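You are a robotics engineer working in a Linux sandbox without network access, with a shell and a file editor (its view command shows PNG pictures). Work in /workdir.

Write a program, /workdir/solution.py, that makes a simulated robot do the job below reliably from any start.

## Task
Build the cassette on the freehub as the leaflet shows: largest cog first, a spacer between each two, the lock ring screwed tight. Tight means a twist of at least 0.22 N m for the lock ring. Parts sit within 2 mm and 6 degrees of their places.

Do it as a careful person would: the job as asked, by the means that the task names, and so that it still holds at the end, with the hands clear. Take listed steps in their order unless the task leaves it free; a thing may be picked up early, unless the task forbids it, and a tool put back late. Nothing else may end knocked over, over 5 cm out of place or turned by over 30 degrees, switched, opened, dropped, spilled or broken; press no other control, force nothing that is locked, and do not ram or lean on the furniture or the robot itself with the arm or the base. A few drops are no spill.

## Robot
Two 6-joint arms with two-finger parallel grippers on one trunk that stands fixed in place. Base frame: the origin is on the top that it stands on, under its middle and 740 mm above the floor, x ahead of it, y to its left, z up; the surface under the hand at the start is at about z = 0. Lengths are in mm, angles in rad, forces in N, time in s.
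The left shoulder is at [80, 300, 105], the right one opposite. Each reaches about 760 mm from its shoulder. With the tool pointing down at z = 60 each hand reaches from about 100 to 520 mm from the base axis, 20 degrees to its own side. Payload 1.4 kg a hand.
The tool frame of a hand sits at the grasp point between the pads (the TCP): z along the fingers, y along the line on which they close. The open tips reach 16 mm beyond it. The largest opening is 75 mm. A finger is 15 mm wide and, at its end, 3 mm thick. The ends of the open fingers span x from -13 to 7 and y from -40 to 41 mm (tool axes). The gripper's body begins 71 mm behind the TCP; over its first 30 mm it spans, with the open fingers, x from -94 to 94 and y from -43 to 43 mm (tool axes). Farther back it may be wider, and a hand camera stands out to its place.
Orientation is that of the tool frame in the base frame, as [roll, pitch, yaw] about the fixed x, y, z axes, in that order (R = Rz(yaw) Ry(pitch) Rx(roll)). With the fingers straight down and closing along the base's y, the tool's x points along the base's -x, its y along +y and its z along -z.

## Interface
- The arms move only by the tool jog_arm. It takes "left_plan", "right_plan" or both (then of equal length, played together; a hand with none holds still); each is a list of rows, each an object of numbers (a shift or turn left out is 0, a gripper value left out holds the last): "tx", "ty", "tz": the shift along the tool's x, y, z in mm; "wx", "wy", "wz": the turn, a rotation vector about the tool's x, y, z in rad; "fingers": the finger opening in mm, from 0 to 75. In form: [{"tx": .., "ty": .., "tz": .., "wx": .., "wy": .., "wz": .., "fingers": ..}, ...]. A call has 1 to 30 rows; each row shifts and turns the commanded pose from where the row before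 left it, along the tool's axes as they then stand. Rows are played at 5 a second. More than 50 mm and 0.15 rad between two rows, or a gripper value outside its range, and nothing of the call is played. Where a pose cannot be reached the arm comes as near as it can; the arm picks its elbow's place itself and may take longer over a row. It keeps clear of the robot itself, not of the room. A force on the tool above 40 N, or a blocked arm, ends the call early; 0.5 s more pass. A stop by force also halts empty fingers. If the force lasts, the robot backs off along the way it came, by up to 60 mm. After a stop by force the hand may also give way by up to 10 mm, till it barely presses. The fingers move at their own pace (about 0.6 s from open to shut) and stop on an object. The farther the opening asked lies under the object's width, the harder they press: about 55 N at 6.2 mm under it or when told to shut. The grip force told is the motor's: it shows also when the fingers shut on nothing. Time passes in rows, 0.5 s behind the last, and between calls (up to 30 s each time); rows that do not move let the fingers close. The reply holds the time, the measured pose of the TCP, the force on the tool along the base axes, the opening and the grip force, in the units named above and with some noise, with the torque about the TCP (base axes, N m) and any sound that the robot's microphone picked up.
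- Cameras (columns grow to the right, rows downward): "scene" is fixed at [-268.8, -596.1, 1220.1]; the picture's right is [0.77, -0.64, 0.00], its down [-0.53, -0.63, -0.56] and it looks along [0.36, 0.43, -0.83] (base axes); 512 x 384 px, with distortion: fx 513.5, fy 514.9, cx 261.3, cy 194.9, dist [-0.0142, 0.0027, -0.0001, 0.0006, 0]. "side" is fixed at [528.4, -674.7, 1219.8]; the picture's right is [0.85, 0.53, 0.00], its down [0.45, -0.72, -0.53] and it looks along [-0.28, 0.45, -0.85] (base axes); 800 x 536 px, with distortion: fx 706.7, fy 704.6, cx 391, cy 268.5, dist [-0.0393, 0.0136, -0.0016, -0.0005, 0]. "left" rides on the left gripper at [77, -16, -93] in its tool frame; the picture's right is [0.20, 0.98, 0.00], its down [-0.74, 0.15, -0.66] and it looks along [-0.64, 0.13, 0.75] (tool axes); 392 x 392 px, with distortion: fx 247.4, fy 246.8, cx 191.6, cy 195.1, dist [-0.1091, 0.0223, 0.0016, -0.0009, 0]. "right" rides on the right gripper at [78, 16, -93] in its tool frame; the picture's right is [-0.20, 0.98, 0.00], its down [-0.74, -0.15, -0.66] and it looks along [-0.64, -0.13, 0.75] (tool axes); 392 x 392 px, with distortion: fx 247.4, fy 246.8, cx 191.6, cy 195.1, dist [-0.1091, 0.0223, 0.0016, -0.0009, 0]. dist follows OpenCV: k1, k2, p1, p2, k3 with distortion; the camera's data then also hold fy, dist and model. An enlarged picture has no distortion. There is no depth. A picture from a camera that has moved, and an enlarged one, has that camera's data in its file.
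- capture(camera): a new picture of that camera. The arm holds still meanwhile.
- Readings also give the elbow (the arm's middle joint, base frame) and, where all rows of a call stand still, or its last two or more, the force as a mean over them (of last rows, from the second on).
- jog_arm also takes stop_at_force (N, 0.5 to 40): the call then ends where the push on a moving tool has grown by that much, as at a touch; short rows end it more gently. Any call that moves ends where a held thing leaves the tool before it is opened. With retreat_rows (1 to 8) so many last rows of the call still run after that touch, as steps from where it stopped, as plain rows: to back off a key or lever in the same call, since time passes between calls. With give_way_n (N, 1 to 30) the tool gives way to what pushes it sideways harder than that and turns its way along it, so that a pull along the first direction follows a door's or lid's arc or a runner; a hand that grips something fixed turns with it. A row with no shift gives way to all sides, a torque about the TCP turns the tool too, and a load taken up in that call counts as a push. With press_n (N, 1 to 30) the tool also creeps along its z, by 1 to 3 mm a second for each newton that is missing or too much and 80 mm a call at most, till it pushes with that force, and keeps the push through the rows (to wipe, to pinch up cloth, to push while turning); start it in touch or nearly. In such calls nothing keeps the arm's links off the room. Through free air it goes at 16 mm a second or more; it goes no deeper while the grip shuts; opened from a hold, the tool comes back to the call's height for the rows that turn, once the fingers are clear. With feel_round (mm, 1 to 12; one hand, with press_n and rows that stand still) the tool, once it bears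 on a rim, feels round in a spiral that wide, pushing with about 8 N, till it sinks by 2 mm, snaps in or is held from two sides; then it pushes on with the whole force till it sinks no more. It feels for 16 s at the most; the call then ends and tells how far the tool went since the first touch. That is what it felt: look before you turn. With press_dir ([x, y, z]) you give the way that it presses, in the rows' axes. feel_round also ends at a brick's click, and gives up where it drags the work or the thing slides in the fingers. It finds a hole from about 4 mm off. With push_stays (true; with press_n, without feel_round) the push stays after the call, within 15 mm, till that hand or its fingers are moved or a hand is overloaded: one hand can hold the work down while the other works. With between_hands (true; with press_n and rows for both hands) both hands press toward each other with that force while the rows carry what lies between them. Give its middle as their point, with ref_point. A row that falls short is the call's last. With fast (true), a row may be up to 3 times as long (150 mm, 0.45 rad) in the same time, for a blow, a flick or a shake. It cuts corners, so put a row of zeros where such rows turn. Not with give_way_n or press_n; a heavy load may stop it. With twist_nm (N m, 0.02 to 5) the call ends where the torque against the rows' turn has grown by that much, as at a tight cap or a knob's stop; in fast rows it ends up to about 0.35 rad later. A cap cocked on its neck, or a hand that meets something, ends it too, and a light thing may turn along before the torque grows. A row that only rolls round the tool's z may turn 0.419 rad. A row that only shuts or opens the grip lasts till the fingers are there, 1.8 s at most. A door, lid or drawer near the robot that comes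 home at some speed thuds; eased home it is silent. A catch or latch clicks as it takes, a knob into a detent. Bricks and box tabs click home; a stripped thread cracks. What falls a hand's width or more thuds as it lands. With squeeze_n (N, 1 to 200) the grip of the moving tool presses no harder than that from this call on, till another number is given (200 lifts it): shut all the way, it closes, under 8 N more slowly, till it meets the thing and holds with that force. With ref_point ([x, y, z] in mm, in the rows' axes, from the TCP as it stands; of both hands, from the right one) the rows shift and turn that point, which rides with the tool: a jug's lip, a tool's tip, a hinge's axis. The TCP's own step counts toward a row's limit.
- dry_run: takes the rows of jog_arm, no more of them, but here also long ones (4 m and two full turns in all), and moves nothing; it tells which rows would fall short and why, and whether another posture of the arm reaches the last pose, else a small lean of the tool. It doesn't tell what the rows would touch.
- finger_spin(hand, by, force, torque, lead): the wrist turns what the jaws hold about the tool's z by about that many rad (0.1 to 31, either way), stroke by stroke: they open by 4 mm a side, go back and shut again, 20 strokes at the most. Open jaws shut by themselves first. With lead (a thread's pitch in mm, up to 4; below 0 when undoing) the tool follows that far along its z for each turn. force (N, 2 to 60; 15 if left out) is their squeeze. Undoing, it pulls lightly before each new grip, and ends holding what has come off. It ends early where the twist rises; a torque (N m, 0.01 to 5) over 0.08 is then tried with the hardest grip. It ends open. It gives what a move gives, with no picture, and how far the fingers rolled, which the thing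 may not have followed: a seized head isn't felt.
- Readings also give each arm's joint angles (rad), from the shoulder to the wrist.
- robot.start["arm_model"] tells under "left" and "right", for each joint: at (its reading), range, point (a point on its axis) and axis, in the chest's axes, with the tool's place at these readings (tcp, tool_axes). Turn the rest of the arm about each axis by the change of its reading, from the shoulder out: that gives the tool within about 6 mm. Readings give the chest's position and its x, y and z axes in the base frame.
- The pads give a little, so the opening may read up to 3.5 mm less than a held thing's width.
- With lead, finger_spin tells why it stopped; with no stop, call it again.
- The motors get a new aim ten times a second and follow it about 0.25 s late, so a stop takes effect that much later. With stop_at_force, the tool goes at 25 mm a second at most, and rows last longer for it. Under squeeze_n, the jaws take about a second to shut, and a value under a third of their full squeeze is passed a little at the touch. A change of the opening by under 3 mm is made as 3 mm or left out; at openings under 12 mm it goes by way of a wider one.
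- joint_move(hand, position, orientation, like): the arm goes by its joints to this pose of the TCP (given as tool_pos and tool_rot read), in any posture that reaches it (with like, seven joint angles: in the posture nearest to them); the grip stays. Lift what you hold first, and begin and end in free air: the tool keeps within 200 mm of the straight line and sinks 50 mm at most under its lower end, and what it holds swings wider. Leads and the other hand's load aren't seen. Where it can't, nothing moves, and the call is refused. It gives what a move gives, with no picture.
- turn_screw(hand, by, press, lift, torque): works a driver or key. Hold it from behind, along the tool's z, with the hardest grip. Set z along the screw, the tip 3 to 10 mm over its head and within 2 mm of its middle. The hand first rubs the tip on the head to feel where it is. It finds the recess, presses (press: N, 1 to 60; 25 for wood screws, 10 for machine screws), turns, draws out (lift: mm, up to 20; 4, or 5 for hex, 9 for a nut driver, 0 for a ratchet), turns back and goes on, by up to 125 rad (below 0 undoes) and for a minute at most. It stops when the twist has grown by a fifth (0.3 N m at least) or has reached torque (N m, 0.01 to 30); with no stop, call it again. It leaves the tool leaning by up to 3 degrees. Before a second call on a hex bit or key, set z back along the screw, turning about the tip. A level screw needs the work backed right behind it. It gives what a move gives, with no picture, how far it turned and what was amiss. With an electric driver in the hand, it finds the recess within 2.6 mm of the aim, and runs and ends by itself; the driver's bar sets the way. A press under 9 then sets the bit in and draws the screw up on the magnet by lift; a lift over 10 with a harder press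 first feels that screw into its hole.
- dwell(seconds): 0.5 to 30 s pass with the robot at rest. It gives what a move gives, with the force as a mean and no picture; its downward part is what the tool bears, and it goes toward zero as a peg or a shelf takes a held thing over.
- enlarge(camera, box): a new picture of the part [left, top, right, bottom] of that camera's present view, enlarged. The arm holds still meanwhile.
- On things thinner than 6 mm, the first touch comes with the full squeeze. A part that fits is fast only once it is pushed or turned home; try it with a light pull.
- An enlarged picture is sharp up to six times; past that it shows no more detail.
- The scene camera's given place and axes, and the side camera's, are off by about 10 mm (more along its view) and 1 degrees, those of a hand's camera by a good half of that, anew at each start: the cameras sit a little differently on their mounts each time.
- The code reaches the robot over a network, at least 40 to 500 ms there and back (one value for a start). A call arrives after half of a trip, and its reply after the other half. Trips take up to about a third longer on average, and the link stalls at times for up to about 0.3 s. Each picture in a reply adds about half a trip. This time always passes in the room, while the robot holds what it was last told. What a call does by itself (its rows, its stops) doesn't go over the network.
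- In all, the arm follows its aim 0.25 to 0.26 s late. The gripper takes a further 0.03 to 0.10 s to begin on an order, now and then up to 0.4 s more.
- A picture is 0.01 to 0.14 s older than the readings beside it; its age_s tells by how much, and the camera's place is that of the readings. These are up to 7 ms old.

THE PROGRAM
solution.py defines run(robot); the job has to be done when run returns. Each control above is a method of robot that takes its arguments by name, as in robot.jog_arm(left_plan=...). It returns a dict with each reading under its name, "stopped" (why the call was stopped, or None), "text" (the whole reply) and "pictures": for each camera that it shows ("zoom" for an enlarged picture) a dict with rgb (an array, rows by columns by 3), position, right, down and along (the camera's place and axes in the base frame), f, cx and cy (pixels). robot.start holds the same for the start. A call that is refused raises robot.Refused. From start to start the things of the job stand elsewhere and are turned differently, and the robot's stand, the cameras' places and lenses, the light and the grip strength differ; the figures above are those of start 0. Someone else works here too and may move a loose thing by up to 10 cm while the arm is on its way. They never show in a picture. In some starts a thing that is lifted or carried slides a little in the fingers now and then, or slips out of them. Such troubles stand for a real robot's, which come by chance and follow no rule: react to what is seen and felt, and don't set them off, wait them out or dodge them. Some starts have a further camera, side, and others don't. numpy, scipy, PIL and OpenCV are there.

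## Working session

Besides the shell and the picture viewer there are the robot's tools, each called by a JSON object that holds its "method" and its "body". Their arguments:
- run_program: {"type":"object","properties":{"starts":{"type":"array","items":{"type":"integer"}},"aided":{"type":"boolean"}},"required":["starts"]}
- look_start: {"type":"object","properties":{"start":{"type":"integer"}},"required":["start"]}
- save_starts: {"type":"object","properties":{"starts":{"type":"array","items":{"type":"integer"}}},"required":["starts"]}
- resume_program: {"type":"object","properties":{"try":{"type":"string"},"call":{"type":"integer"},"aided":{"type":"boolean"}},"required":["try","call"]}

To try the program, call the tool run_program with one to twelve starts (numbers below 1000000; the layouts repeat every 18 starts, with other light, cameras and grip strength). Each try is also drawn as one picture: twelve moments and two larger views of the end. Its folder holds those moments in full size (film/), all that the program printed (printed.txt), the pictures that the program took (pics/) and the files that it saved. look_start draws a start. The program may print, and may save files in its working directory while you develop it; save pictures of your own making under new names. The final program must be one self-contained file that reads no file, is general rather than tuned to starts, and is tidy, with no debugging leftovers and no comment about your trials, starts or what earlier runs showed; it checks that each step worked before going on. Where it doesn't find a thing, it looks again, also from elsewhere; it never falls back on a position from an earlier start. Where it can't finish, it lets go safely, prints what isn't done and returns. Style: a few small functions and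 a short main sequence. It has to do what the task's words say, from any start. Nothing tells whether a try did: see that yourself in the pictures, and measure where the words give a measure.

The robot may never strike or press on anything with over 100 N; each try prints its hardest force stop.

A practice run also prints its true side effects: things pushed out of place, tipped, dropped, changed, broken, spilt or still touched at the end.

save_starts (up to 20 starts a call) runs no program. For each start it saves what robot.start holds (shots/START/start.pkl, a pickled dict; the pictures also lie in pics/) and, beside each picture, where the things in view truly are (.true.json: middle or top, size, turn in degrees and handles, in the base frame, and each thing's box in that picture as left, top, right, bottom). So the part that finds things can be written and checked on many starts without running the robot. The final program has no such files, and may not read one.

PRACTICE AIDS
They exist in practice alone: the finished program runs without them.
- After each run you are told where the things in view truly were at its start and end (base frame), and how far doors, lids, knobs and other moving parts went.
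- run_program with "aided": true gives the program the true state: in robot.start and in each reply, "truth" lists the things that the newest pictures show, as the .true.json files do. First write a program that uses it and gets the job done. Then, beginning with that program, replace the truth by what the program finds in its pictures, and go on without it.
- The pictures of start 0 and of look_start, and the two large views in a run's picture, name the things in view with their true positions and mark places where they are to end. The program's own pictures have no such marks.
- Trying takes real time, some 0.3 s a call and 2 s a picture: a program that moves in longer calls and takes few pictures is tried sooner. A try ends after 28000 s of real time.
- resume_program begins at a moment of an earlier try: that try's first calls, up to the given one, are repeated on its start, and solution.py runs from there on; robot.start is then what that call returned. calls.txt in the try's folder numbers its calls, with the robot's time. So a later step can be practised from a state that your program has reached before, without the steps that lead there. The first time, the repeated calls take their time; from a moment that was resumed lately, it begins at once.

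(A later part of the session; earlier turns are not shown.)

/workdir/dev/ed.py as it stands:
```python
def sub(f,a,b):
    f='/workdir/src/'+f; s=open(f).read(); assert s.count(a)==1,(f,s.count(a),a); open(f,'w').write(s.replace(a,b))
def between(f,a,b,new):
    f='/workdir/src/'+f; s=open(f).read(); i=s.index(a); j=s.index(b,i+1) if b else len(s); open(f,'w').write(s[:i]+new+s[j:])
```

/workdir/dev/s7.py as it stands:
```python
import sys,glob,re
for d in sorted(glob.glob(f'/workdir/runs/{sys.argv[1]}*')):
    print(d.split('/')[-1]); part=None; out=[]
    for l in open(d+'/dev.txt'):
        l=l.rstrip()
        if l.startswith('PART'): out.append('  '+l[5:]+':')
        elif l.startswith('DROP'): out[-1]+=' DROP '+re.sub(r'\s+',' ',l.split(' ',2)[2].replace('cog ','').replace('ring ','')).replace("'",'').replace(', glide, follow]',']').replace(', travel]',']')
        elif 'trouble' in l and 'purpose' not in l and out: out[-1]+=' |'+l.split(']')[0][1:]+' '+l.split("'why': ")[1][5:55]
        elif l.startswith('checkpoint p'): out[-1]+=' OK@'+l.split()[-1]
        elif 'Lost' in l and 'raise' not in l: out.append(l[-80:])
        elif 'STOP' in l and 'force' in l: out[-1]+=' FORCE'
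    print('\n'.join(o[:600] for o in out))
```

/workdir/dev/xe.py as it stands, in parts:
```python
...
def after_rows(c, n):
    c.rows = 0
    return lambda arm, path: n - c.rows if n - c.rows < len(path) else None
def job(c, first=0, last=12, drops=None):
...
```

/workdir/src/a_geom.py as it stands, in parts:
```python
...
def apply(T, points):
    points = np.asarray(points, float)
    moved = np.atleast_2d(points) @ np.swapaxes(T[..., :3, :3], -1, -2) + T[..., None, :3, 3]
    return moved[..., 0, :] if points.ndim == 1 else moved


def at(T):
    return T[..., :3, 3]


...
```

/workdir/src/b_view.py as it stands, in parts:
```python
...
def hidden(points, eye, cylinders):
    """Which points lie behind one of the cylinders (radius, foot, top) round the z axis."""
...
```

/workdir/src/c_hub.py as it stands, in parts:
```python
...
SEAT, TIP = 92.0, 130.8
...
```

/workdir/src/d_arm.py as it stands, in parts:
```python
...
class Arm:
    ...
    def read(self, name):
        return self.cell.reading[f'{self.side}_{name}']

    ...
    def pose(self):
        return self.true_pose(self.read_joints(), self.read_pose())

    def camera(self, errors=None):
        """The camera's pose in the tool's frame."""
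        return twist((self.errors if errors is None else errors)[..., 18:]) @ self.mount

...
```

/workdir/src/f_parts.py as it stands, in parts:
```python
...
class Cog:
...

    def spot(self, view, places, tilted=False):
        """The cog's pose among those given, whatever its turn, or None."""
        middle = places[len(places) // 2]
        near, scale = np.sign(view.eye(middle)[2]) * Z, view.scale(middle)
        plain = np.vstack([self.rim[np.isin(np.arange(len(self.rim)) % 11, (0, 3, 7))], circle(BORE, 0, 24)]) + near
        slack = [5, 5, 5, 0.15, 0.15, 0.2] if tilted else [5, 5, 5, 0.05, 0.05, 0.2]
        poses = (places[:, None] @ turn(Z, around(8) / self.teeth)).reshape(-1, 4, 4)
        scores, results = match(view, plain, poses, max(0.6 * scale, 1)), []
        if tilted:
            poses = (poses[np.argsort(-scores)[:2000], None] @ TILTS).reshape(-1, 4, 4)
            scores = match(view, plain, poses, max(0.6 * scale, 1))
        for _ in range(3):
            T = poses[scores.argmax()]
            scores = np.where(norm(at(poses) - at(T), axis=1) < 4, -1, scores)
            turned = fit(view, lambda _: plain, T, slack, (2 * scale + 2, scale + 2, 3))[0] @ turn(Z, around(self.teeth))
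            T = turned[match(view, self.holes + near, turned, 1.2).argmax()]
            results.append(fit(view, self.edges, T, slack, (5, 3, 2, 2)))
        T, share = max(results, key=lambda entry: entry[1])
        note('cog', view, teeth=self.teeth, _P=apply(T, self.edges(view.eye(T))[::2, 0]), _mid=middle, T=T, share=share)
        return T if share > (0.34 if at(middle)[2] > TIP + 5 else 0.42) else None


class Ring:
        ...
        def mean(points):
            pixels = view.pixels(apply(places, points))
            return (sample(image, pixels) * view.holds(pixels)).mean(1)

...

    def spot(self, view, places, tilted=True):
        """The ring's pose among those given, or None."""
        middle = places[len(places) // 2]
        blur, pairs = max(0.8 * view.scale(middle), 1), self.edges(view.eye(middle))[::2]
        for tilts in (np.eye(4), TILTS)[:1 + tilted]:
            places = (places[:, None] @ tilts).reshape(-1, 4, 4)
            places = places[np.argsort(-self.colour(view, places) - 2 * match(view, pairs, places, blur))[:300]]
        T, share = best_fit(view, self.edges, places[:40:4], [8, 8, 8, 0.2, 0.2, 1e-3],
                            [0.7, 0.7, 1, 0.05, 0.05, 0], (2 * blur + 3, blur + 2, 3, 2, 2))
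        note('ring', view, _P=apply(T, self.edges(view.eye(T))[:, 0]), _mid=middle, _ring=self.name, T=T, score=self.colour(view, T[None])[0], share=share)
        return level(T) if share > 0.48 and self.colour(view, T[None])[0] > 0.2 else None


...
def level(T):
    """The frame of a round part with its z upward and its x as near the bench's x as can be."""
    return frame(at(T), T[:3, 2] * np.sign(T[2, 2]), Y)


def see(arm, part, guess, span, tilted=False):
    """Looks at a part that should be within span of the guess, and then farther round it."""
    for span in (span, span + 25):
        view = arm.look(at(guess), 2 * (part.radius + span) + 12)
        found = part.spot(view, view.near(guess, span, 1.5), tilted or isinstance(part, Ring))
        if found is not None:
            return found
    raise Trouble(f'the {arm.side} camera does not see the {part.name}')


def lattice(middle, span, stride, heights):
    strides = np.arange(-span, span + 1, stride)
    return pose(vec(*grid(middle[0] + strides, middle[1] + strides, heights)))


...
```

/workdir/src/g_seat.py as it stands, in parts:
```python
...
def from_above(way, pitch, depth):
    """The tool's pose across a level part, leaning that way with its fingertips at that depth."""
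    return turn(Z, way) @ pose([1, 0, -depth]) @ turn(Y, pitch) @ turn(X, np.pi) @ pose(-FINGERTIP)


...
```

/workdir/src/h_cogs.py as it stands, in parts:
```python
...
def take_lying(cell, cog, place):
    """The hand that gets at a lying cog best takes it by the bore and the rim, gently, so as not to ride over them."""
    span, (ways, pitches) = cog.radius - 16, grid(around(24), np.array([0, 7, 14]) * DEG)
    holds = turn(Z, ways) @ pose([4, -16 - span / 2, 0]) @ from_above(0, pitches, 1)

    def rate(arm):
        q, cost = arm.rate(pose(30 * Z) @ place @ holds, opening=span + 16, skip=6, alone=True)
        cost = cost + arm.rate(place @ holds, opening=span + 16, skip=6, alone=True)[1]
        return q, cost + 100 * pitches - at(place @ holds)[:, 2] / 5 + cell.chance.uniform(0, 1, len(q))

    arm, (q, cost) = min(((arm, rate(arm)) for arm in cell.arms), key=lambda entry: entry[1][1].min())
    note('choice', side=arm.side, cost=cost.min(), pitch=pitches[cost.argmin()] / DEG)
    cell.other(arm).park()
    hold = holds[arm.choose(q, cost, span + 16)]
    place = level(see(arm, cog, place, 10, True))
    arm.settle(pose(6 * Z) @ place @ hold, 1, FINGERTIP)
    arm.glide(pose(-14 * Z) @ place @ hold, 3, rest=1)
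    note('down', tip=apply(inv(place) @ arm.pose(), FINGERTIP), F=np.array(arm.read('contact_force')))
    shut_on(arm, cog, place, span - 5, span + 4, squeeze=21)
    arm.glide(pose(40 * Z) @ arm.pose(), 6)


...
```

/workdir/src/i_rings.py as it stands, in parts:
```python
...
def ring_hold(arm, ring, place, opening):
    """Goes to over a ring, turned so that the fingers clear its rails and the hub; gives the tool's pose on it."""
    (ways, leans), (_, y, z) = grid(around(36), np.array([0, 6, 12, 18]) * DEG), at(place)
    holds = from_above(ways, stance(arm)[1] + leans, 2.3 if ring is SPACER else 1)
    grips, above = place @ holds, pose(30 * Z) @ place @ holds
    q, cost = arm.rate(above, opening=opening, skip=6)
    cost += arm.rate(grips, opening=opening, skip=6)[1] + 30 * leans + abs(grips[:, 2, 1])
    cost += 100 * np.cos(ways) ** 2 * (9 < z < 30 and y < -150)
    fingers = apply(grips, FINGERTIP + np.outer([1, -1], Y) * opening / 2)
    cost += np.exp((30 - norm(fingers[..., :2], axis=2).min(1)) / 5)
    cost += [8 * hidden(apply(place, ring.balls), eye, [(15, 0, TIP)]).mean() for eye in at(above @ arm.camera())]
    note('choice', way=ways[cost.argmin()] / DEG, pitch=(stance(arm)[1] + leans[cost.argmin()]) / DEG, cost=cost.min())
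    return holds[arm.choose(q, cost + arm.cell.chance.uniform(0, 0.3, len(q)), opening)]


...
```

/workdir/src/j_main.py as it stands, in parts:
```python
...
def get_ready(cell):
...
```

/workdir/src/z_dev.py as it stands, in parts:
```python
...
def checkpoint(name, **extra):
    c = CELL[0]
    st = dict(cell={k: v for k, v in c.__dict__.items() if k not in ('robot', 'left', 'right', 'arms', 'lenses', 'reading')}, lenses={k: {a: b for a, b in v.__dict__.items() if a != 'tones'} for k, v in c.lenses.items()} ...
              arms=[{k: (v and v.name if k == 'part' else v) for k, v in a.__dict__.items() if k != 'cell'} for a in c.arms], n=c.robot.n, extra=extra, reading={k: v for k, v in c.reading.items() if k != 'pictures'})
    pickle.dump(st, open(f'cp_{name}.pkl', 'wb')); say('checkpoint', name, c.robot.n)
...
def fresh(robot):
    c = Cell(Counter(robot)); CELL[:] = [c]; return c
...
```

```bash
cd /workdir; python3 - <<'E'
exec(open('dev/ed.py').read())
sub('f_parts.py',"""    def spot(self, view, places, tilted=False):
        \"\"\"The cog's pose among those given, whatever its turn, or None.\"\"\"""","""    def spot(self, view, places, tilted=False, expected=False):
        \"\"\"The cog's pose among those given, whatever its turn, or None; less of it need show where it is expected.\"\"\"""")
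sub('f_parts.py',"(0.34 if at(middle)[2] > TIP + 5 else 0.42)","(0.34 if expected else 0.42)")
sub('f_parts.py',"def spot(self, view, places, tilted=True):","def spot(self, view, places, tilted=True, expected=False):")
sub('f_parts.py',"return level(T) if share > 0.48 and","return level(T) if share > (0.46 if expected else 0.48) and")
sub('f_parts.py',"tilted or isinstance(part, Ring))","tilted or isinstance(part, Ring), expected=True)")
sub('f_parts.py','''def lattice(''','''def out_of_sight(arm, tools, part, place):
    """For each pose of the tool, the share of a part that the hub and its stack hide from the camera."""
    solids = [(15, 0, TIP), (58 if arm.cell.stack > SEAT else 28, SEAT - 4, SEAT + 1)]
    return np.array([hidden(apply(place, part.balls), eye, solids).mean() for eye in at(tools @ arm.camera())])


def lattice(''')
sub('i_rings.py',"""    cost += np.exp((30 - norm(fingers[..., :2], axis=2).min(1)) / 5)
    cost += [8 * hidden(apply(place, ring.balls), eye, [(15, 0, TIP)]).mean() for eye in at(above @ arm.camera())]
""","""    cost += np.exp((30 - norm(fingers[..., :2], axis=2).min(1)) / 5) + 12 * out_of_sight(arm, above, ring, place)
""")
between('h_cogs.py','    def rate(arm):','    arm, (q, cost)','''    grips, above = place @ holds, pose(30 * Z) @ place @ holds

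    def rate(arm):
        q, cost = arm.rate(above, opening=span + 16, skip=6, alone=True)
        cost += arm.rate(grips, opening=span + 16, skip=6, alone=True)[1] + 12 * out_of_sight(arm, above, cog, place)
        return q, cost + 100 * pitches - at(grips)[:, 2] / 5 + cell.chance.uniform(0, 2, len(q))

''')
sub('h_cogs.py',"from_above(0, pitches, 1)\n\n    grips","from_above(0, pitches, 1)\n    grips")
E
cat dev/xd.py > dev/xe.py; cat >> dev/xe.py <<'E'
def experiment(robot):
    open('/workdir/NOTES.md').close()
    c=fresh(robot); get_ready(c); checkpoint('ready')
    rng=np.random.default_rng(int(abs(c.left.errors).sum()*1e4)%100000)
    job(c,0,12,lambda i,part: after_rows(c,int(rng.integers(2,72 if isinstance(part,Cog) else 30))))
E
dev/mk.sh xe; grep -h "^rows" runs/031_start3/dev.txt runs/031_start0/dev.txt | tr '\n' ' '
```

```text
rows 4 rows 0 rows 74 rows 4 rows 69 rows 4 rows 49 rows 5 rows 62 rows 27 rows 0 rows 39 rows 59 rows 40 rows 22 
```

{"method": "run_program", "body": {"starts": [0,14,8,13], "aided": true}}

```text
start 0: the program ran to its end; ended at 1754 s after 767 calls; force stops 0; side effects: cs cog16 is still touched; picture: runs/036_start0/film.png
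truly, at the start (base frame, mm): twenty-eight tooth cog middle [290.0, 241.0, 64.0], turned 90.0 degrees; cog spacer middle [226.0, -251.0, 17.0], turned -93.0 degrees; twenty-four tooth cog middle [290.0, 143.0, 57.0], turned 90.0 degrees; cog spacer middle [214.0, -327.0, 17.0], turned -90.0 degrees; twenty-one tooth cog middle [290.0, 343.0, 50.0], turned 90.0 degrees; cog spacer middle [220.0, -400.0, 17.0], turned -90.0 degrees; eighteen tooth cog middle [289.0, 95.0, 44.0], turned 0.0 degrees; cog spacer middle [308.0, -262.0, 14.0], turned -87.0 degrees; sixteen tooth cog middle [289.0, 195.0, 40.0], turned 0.0 degrees; cog spacer middle [309.0, -338.0, 14.0], turned -90.0 degrees; fourteen tooth cog middle [288.0, 295.0, 36.0], turned 0.0 degrees; lock ring middle [310.0, -400.0, 20.0], turned -90.0 degrees; leaflet middle [508.0, -45.0, 133.0], turned -92.0 degrees; small enamel tin middle [580.0, 530.0, 36.0], turned -110.0 degrees; enamel mug middle [580.0, -630.0, 40.0], turned -76.0 degrees
truly, at the end (base frame, mm): twenty-eight tooth cog middle [240.0, -50.0, 93.0], turned -9.0 degrees; cog spacer middle [226.0, -251.0, 17.0], turned -93.0 degrees; twenty-four tooth cog middle [240.0, -50.0, 99.0], turned 152.0 degrees; cog spacer middle [240.0, -50.0, 107.0], turned -79.0 degrees; twenty-one tooth cog middle [239.0, -51.0, 104.0], turned -170.0 degrees; cog spacer middle [240.0, -50.0, 96.0], turned -78.0 degrees; eighteen tooth cog middle [240.0, -50.0, 110.0], turned 149.0 degrees; cog spacer middle [240.0, -50.0, 112.0], turned 121.0 degrees; sixteen tooth cog middle [-1.0, -70.0, 26.0], turned -102.0 degrees; cog spacer middle [240.0, -50.0, 101.0], turned -173.0 degrees; fourteen tooth cog middle [288.0, 295.0, 36.0], turned 0.0 degrees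; lock ring middle [310.0, -400.0, 20.0], turned -90.0 degrees; leaflet middle [520.0, -13.0, 133.0], turned -93.0 degrees; small enamel tin middle [580.0, 530.0, 36.0], turned -110.0 degrees
dropped on purpose; trying again
dropped on purpose; trying again
dropped on purpose; trying again
the left hand did not get hold of the 24T cog; trying again
dropped on purpose; trying again
dropped on purpose; trying again
dropped on purpose; trying again
dropped on purpose; trying again
dropped on purpose; trying again
dropped on purpose; trying again
FAILED Lost('the 16T cog is nowhere to be seen')

start 14: the program ran to its end; ended at 2489 s after 1311 calls; force stops 18, the hardest at 110 N; side effects: none; picture: runs/036_start14/film.png
truly, at the start (base frame, mm): twenty-eight tooth cog middle [340.0, 443.0, 65.0], turned 90.0 degrees; cog spacer middle [270.0, -50.0, 17.0], turned -90.0 degrees; twenty-four tooth cog middle [340.0, 343.0, 57.0], turned 90.0 degrees; cog spacer middle [269.0, -136.0, 14.0], turned -82.0 degrees; twenty-one tooth cog middle [340.0, 543.0, 50.0], turned 90.0 degrees; cog spacer middle [270.0, -200.0, 17.0], turned -90.0 degrees; eighteen tooth cog middle [339.0, 295.0, 44.0], turned 0.0 degrees; cog spacer middle [360.0, -50.0, 17.0], turned -90.0 degrees; sixteen tooth cog middle [339.0, 395.0, 40.0], turned 0.0 degrees; cog spacer middle [360.0, -125.0, 17.0], turned -90.0 degrees; fourteen tooth cog middle [338.0, 495.0, 36.0], turned 0.0 degrees; lock ring middle [360.0, -200.0, 20.0], turned -90.0 degrees; enamel mug middle [630.0, -430.0, 40.0], turned -76.0 degrees; leaflet middle [552.0, 28.0, 133.0], turned -90.0 degrees
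truly, at the end (base frame, mm): twenty-eight tooth cog middle [290.0, 150.0, 93.0], turned 34.0 degrees; cog spacer middle [290.0, 150.0, 107.0], turned -120.0 degrees; twenty-four tooth cog middle [290.0, 150.0, 99.0], turned -169.0 degrees; cog spacer middle [290.0, 150.0, 118.0], turned -141.0 degrees; twenty-one tooth cog middle [290.0, 150.0, 104.0], turned 110.0 degrees; cog spacer middle [290.0, 150.0, 112.0], turned -119.0 degrees; eighteen tooth cog middle [290.0, 150.0, 110.0], turned 29.0 degrees; cog spacer middle [290.0, 150.0, 96.0], turned 75.0 degrees; sixteen tooth cog middle [290.0, 150.0, 115.0], turned -173.0 degrees; cog spacer middle [290.0, 150.0, 101.0], turned -74.0 degrees; fourteen tooth cog middle [603.0, 366.0, 1.0], turned 40.0 degrees; lock ring middle [360.0, -200.0, 20.0], turned -90.0 degrees; leaflet middle [563.0, 27.0, 133.0], turned -92.0 degrees
dropped on purpose; trying again
dropped on purpose; trying again
dropped on purpose; trying again
dropped on purpose; trying again
dropped on purpose; trying again
dropped on purpose; trying again
the left hand did not get hold of the 18T cog; trying again
dropped on purpose; trying again
dropped on purpose; trying again
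the right arm: stopped in row 1 (right hand): the force on the tool passed its limit at 40 N (the readings are from after the stop); the commanded pose is now the measured one; trying again
the right arm: stopped in row 1 (right hand): the force on the tool passed its limit at 44 N (the readings are from after the stop); the commanded pose is now the measured one; trying again
the right arm: stopped in row 1 (right hand): the force on the tool passed its limit at 110 N (the readings are from after the stop); the commanded pose is now the measured one; trying again
the right arm: stopped in row 1 (right hand): the force on the tool passed its limit at 42 N (the readings are from after the stop); the commanded pose is now the measured one; trying again
the spacer does not stay in the fingers; trying again
the right arm: stopped in row 1 (right hand): the force on the tool passed its limit at 41 N (the readings are from after the stop); the commanded pose is now the measured one; trying again
dropped on purpose; trying again
dropped on purpose; trying again
FAILED Lost('the 14T cog is nowhere to be seen')

start 8: the program ran to its end; ended at 3212 s after 1296 calls; force stops 4, the hardest at 93 N; side effects: none; picture: runs/036_start8/film.png
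truly, at the start (base frame, mm): twenty-eight tooth cog middle [340.0, 243.0, 65.0], turned 90.0 degrees; cog spacer middle [270.0, -263.0, 15.0], turned -90.0 degrees; twenty-four tooth cog middle [340.0, 143.0, 57.0], turned 90.0 degrees; cog spacer middle [270.0, -325.0, 17.0], turned -90.0 degrees; twenty-one tooth cog middle [340.0, 343.0, 50.0], turned 90.0 degrees; cog spacer middle [270.0, -400.0, 17.0], turned -90.0 degrees; eighteen tooth cog middle [339.0, 95.0, 44.0], turned 0.0 degrees; cog spacer middle [360.0, -250.0, 17.0], turned -90.0 degrees; sixteen tooth cog middle [339.0, 195.0, 40.0], turned 0.0 degrees; cog spacer middle [365.0, -326.0, 17.0], turned -90.0 degrees; fourteen tooth cog middle [338.0, 295.0, 36.0], turned 0.0 degrees; lock ring middle [360.0, -400.0, 20.0], turned -90.0 degrees; leaflet middle [556.0, -56.0, 133.0], turned -96.0 degrees; small enamel tin middle [630.0, 530.0, 36.0], turned -110.0 degrees; enamel mug middle [630.0, -630.0, 40.0], turned -76.0 degrees
truly, at the end (base frame, mm): twenty-eight tooth cog middle [290.0, -51.0, 93.0], turned -90.0 degrees; cog spacer middle [290.0, -50.0, 107.0], turned 96.0 degrees; twenty-four tooth cog middle [290.0, -50.0, 99.0], turned 109.0 degrees; cog spacer middle [289.0, -50.0, 101.0], turned -132.0 degrees; twenty-one tooth cog middle [289.0, -50.0, 104.0], turned 150.0 degrees; cog spacer middle [290.0, -50.0, 112.0], turned -80.0 degrees; eighteen tooth cog middle [290.0, -50.0, 110.0], turned -90.0 degrees; cog spacer middle [290.0, -50.0, 96.0], turned 138.0 degrees; sixteen tooth cog middle [290.0, -51.0, 115.0], turned -171.0 degrees; cog spacer middle [290.0, -50.0, 118.0], turned -15.0 degrees; fourteen tooth cog middle [289.0, -50.0, 121.0], turned -171.0 degrees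; lock ring middle [290.0, -50.0, 127.0], turned 24.0 degrees; leaflet middle [556.0, -56.0, 133.0], turned -96.0 degrees; small enamel tin middle [630.0, 530.0, 36.0], turned -110.0 degrees
dropped on purpose; trying again
the left hand did not get hold of the 28T cog; trying again
the left arm: stopped in row 25 (left hand): the held thing left the tool; the commanded pose is now the measured one; trying again
the right arm: stopped in row 7 (right hand): the held thing left the tool; the commanded pose is now the measured one; trying again
the right arm: stopped in row 20 (right hand): the held thing left the tool; the commanded pose is now the measured one; trying again
the left arm: stopped in row 15 (left hand): the held thing left the tool; the commanded pose is now the measured one; trying again
dropped on purpose; trying again
dropped on purpose; trying again
the right camera does not see the 24T cog; trying again
the right arm: stopped in row 10 (right hand): the held thing left the tool; the commanded pose is now the measured one; trying again
the right arm: stopped in row 1 (right hand): the force on the tool passed its limit at 43 N (the readings are from after the stop); the commanded pose is now the measured one; trying again
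dropped on purpose; trying again
dropped on purpose; trying again
the right arm: stopped in row 1 (right hand): the force on the tool passed its limit at 41 N (the readings are from after the stop); the commanded pose is now the measured one; trying again
dropped on purpose; trying again
dropped on purpose; trying again
dropped on purpose; trying again
the right arm: stopped in row 1 (right hand): the force on the tool passed its limit at 93 N (the readings are from after the stop); the commanded pose is now the measured one; trying again
the right arm: stopped in row 14 (right hand): the force on the tool passed its limit at 40 N (the readings are from after the stop); the commanded pose is now the measured one; trying again
dropped on purpose; trying again
DONE 1296 3212.0

start 13: the program ran to its end; ended at 591 s after 206 calls; force stops 0; side effects: cs cog28 is still touched; picture: runs/036_start13/film.png
truly, at the start (base frame, mm): twenty-eight tooth cog middle [290.0, 343.0, 65.0], turned 90.0 degrees; cog spacer middle [220.0, -150.0, 17.0], turned -90.0 degrees; twenty-four tooth cog middle [290.0, 243.0, 57.0], turned 90.0 degrees; cog spacer middle [220.0, -225.0, 17.0], turned -90.0 degrees; twenty-one tooth cog middle [290.0, 443.0, 50.0], turned 90.0 degrees; cog spacer middle [217.0, -298.0, 17.0], turned -84.0 degrees; eighteen tooth cog middle [289.0, 195.0, 44.0], turned 0.0 degrees; cog spacer middle [304.0, -142.0, 15.0], turned -92.0 degrees; sixteen tooth cog middle [289.0, 295.0, 40.0], turned 0.0 degrees; cog spacer middle [312.0, -215.0, 14.0], turned -84.0 degrees; fourteen tooth cog middle [288.0, 395.0, 36.0], turned 0.0 degrees; lock ring middle [310.0, -300.0, 20.0], turned -90.0 degrees; enamel mug middle [580.0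, -530.0, 40.0], turned -76.0 degrees; leaflet middle [541.0, -11.0, 133.0], turned -91.0 degrees; small enamel tin middle [580.0, 630.0, 36.0], turned -110.0 degrees
truly, at the end (base frame, mm): twenty-eight tooth cog middle [228.0, 36.0, 184.0], turned 158.0 degrees; cog spacer middle [220.0, -150.0, 17.0], turned -90.0 degrees; twenty-four tooth cog middle [290.0, 243.0, 57.0], turned 90.0 degrees; cog spacer middle [220.0, -225.0, 17.0], turned -90.0 degrees; twenty-one tooth cog middle [290.0, 443.0, 50.0], turned 90.0 degrees; cog spacer middle [217.0, -298.0, 17.0], turned -84.0 degrees; eighteen tooth cog middle [289.0, 195.0, 44.0], turned 0.0 degrees; cog spacer middle [304.0, -142.0, 15.0], turned -92.0 degrees; sixteen tooth cog middle [289.0, 293.0, 40.0], turned 57.0 degrees; cog spacer middle [312.0, -215.0, 14.0], turned -84.0 degrees; fourteen tooth cog middle [288.0, 395.0, 36.0], turned 0.0 degrees; lock ring middle [310.0, -300.0, 20.0], turned -90.0 degrees; leaflet middle [541.0, -11.0, 133.0], turned -91.0 degrees
dropped on purpose; trying again
the left hand did not get hold of the 28T cog; trying again
the left hand did not get hold of the 28T cog; trying again
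the left hand did not get hold of the 28T cog; trying again
the left hand did not get hold of the 28T cog; trying again
the left arm: stopped in row 6 (left hand): the held thing left the tool; the commanded pose is now the measured one; trying again
the right camera does not see the 28T cog; trying again
the right camera does not see the 28T cog; trying again
the right camera does not see the 28T cog; trying again
the right camera does not see the 28T cog; trying again
FAILED Lost('it went wrong too many times')
```

```bash
cd /workdir; python3 dev/s7.py 036 | cut -c1-330; grep -B4 -A1 "STOP.*force on" runs/036_start14/dev.txt | cut -c1-150 | head -60
```

```text
036_start0
  0 28T cog: DROP left [ 33. 137. 273.] tilt 57 [hand_over, show_cog, choose] OK@130
  1 spacer: DROP right [ 2. 5. 153.] tilt 11 [bring_ring, settle] OK@187
  2 24T cog: DROP right [ 5. -13. 162.] tilt 13 [add_cog, thread_cog] |242 left hand did not get hold of the 24T cog'} OK@295
  3 spacer: DROP right [ 106. -212. 136.] tilt 19 [add_spacer, hook_spacer, bring_ring] OK@379
  4 21T cog: DROP right [ -1. 3. 134.] tilt 12 [thread_cog, settle] OK@450
  5 spacer: DROP right [ 52. -136. 169.] tilt 15 [add_spacer, hook_spacer, bring_ring] OK@499
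  6 18T cog: DROP right [-62. 29. 185.] tilt 43 [persist, add_cog, thread_cog] OK@591
  7 spacer: DROP right [ 97. -178. 107.] tilt 13 [add_spacer, hook_spacer, bring_ring] OK@636
  8 16T cog: DROP right [-15. -4. 171.] tilt 13 [persist, add_cog, thread_cog]
<run_path>.Lost: the 16T cog is nowhere to be seen
036_start13
  0 28T cog: DROP left [ 42. 57. 267.] tilt 78 [hand_over, show_cog, choose] |91 left hand did not get hold of the 28T cog'} |109 left hand did not get hold of the 28T cog'} |125 left hand did not get hold of the 28T cog'} |148 left hand did not get hold of the 28T cog'} |168 left arm: stopped in row 6 (left hand): the held t |1
<run_path>.Lost: it went wrong too many times
036_start14
  0 28T cog: DROP left [ 84. 4. 351.] tilt 59 [hand_over, show_cog, choose] OK@139
  1 spacer: DROP right [ 6. 7. 144.] tilt 8 [hook_spacer, bring_ring] OK@208
  2 24T cog: OK@263
  3 spacer: DROP right [ 77. -106. 193.] tilt 20 [add_spacer, hook_spacer, bring_ring] OK@319
  4 21T cog: DROP right [-51. -47. 181.] tilt 53 [persist, add_cog, thread_cog] OK@427
  5 spacer: DROP right [-10. -83. 157.] tilt 9 [add_spacer, hook_spacer, bring_ring] OK@477
  6 18T cog: DROP right [-73. -95. 190.] tilt 89 [persist, add_cog, thread_cog] |523 left hand did not get hold of the 18T cog'} OK@569
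  7 spacer: DROP right [ -0. -256. 61.] tilt 9 [add_spacer, hook_spacer, bring_ring] OK@629
  8 16T cog: DROP right [ 1. -1. 132.] tilt 10 [thread_cog, sink] OK@699
  9 spacer: FORCE FORCE |757 right arm: stopped in row 1 (right hand): the forc FORCE FORCE FORCE FORCE FORCE FORCE |883 right arm: stopped in row 1 (right hand): the forc FORCE |907 right arm: stopped in row 1 (right hand): the forc FORCE |936 right arm: stopped in row 1 (right hand): the forc FORCE FORCE FORCE FORCE |1046 spac
  10 14T cog: DROP left [110. 265. 214.] tilt 73 [hand_over, show_cog, choose]
<run_path>.Lost: the 14T cog is nowhere to be seen
036_start8
  0 28T cog: DROP right [-115. 57. 142.] tilt 73 [persist, add_cog, thread_cog] |99 left hand did not get hold of the 28T cog'} |135 left arm: stopped in row 25 (left hand): the held  |155 right arm: stopped in row 7 (right hand): the held |175 right arm: stopped in row 20 (right hand): the hel |230 left arm: stopped in row 15 (
  1 spacer: DROP right [ 73. -148. 170.] tilt 14 [add_spacer, hook_spacer, bring_ring] OK@348
  2 24T cog: DROP right [-172. 24. 136.] tilt 62 [persist, add_cog, thread_cog] |391 right camera does not see the 24T cog'} OK@454
  3 spacer: |467 right arm: stopped in row 10 (right hand): the hel FORCE |490 right arm: stopped in row 1 (right hand): the forc OK@517
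  4 21T cog: DROP right [ 2. -1. 155.] tilt 11 [thread_cog, settle] OK@623
  5 spacer: DROP right [ 19. 12. 164.] tilt 9 [hook_spacer, bring_ring] FORCE |676 right arm: stopped in row 1 (right hand): the forc OK@710
  6 18T cog: DROP right [-91. 33. 167.] tilt 34 [persist, add_cog, thread_cog] OK@833
  7 spacer: DROP right [ 45. -276. 120.] tilt 8 [add_spacer, hook_spacer, bring_ring] OK@887
  8 16T cog: OK@931
  9 spacer: DROP right [78. 49. 28.] tilt 1 [add_spacer, hook_spacer, bring_ring] FORCE |1025 right arm: stopped in row 1 (right hand): the forc FORCE |1070 right arm: stopped in row 14 (right hand): the for OK@1086
  10 14T cog: OK@1133
  11 lock ring: DROP right [ 1. 4. 144.] tilt 0 [bring_ring, settle] OK@1295
[702] ring {'T': [34.1, -269.6, 5.6, -0.6, -14.7, -1.5], 'score': 0.97, 'share': 0.9}
[702] choice {'way': 310.0, 'pitch': 30.0, 'cost': 0.66}
[706] ring {'T': [32.7, -266.3, 6.8, -0.3, -14.6, -0.0], 'score': 0.74, 'share': 0.9}
[717] down {'lift': 1.0, 'off': [-0.17, 0.71, 1.32]}
[718] STOP jog_arm stopped in row 1 (right hand): the force on the tool passed its limit at 56 N (the reading
[723] ring {'T': [29.9, -267.7, 6.9, -0.3, -13.6, -0.0], 'score': 0.68, 'share': 0.93}
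[733] down {'lift': 2.5, 'off': [-1.21, 0.13, 2.41]}
[734] shut {'w': 0.0, 'name': 'spacer'}
[741] ring {'T': [30.2, -267.9, 6.8, -0.3, -13.6, -0.0], 'score': 0.69, 'share': 0.92}
[756] STOP jog_arm stopped in row 1 (right hand): the force on the tool passed its limit at 40 N (the reading
[757] trouble {'why': 'the right arm: stopped in row 1 (right hand): the force on the tool passed its limit at 40 N (the readings are from after the s
[763] ring {'T': [31.4, -269.6, 3.9, 2.6, -24.1, -2.3], 'score': 0.81, 'share': 0.83}
[763] choice {'way': 320.0, 'pitch': 30.0, 'cost': 2.11}
[768] ring {'T': [28.5, -267.7, 5.9, -0.3, -13.4, 0.4], 'score': 0.59, 'share': 0.89}
[780] down {'lift': 1.0, 'off': [-0.64, 0.46, 1.72]}
[781] STOP jog_arm stopped in row 1 (right hand): the force on the tool passed its limit at 40 N (the reading
[787] ring {'T': [28.8, -267.4, 6.7, -0.2, -13.4, -0.0], 'score': 0.67, 'share': 0.84}
[799] down {'lift': -1.0, 'off': [-3.14, 0.07, 1.41]}
[800] STOP jog_arm stopped in row 1 (right hand): the force on the tool passed its limit at 53 N (the reading
[806] ring {'T': [28.6, -267.1, 6.6, -0.2, -13.4, -0.0], 'score': 0.68, 'share': 0.83}
[821] down {'lift': -3.0, 'off': [-1.34, -0.09, 2.53]}
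[822] STOP jog_arm stopped in row 1 (right hand): the force on the tool passed its limit at 43 N (the reading
[827] ring {'T': [29.6, -267.1, 6.8, -0.2, -13.9, -0.0], 'score': 0.69, 'share': 0.84}
[838] down {'lift': -1.5, 'off': [-2.76, -1.02, 1.69]}
[839] STOP jog_arm stopped in row 1 (right hand): the force on the tool passed its limit at 49 N (the reading
[844] ring {'T': [29.7, -266.2, 6.9, -0.2, -13.9, -0.0], 'score': 0.7, 'share': 0.87}
[859] down {'lift': -3.5, 'off': [-1.48, -0.72, 2.39]}
[860] STOP jog_arm stopped in row 1 (right hand): the force on the tool passed its limit at 90 N (the reading
[866] ring {'T': [31.4, -270.7, 6.9, -0.2, -14.8, -0.0], 'score': 0.73, 'share': 0.89}
[882] STOP jog_arm stopped in row 1 (right hand): the force on the tool passed its limit at 44 N (the reading
[883] trouble {'why': 'the right arm: stopped in row 1 (right hand): the force on the tool passed its limit at 44 N (the readings are from after the s
--
[889] choice {'way': 320.0, 'pitch': 30.0, 'cost': 1.68}
[893] ring {'T': [31.8, -270.3, 6.2, -0.1, -14.9, -0.1], 'score': 0.63, 'share': 0.91}
[904] down {'lift': 1.0, 'off': [2.58, 2.21, 2.82]}
[905] shut {'w': 8.5, 'name': 'spacer'}
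[906] STOP jog_arm stopped in row 1 (right hand): the force on the tool passed its limit at 110 N (the readin
[907] trouble {'why': 'the right arm: stopped in row 1 (right hand): the force on the tool passed its limit at 110 N (the readings are from after the 
[913] ring {'T': [30.6, -283.9, 4.1, -2.6, -22.0, 2.0], 'score': 0.82, 'share': 0.84}
[913] choice {'way': 320.0, 'pitch': 30.0, 'cost': 1.25}
[918] ring {'T': [28.4, -282.3, 5.6, -0.3, -13.3, -0.4], 'score': 0.53, 'share': 0.89}
[935] STOP jog_arm stopped in row 1 (right hand): the force on the tool passed its limit at 42 N (the reading
[936] trouble {'why': 'the right arm: stopped in row 1 (right hand): the force on the tool passed its limit at 42 N (the readings are from after the s
[942] ring {'T': [30.0, -286.1, 6.9, 0.9, -11.5, -1.2], 'score': 0.86, 'share': 0.83}
[942] choice {'way': 310.0, 'pitch': 30.0, 'cost': 0.62}
[946] ring {'T': [29.1, -283.4, 6.6, -0.4, -13.3, -0.0], 'score': 0.68, 'share': 0.87}
[955] down {'lift': 1.0, 'off': [-2.77, -0.81, 2.0]}
[956] STOP jog_arm stopped in row 1 (right hand): the force on the tool passed its limit at 45 N (the reading
[962] ring {'T': [28.7, -281.2, 7.0, -0.2, -13.3, -0.0], 'score': 0.65, 'share': 0.9}
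[973] down {'lift': 2.5, 'off': [-3.01, -0.4, 1.42]}
[974] shut {'w': 0.0, 'name': 'spacer'}
[982] ring {'T': [29.1, -282.7, 6.8, -0.3, -13.3, -0.0], 'score': 0.66, 'share': 0.92}
[992] down {'lift': 0.5, 'off': [-3.14, -0.72, 1.76]}
[993] STOP jog_arm stopped in row 1 (right hand): the force on the tool passed its limit at 45 N (the reading
[999] ring {'T': [28.7, -281.6, 6.7, -0.2, -13.3, -0.0], 'score': 0.67, 'share': 0.92}
[1009] down {'lift': 2.0, 'off': [-2.55, -0.68, 1.25]}
[1010] STOP jog_arm stopped in row 1 (right hand): the force on the tool passed its limit at 44 N (the reading
[1016] ring {'T': [28.5, -281.7, 6.6, -0.2, -13.3, -0.0], 'score': 0.67, 'share': 0.92}
[1031] down {'lift': 0.0, 'off': [-1.53, -0.3, 2.39]}
[1032] STOP jog_arm stopped in row 1 (right hand): the force on the tool passed its limit at 59 N (the reading
```

```bash
cd /workdir; ls; wc -l src/*; cat dev/mk.sh
```

```text
dev
pics
runs
shots
solution.py
src
start0
   94 src/a_geom.py
  147 src/b_view.py
   88 src/c_hub.py
  300 src/d_arm.py
   84 src/e_cal.py
  180 src/f_parts.py
   60 src/g_seat.py
  195 src/h_cogs.py
  122 src/i_rings.py
   77 src/j_main.py
   42 src/z_dev.py
 1389 total
#!/bin/bash
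cd /workdir; cat src/[a-z]_*.py dev/$1.py > solution.py; python3 -m py_compile solution.py; rm -rf __pycache__
```

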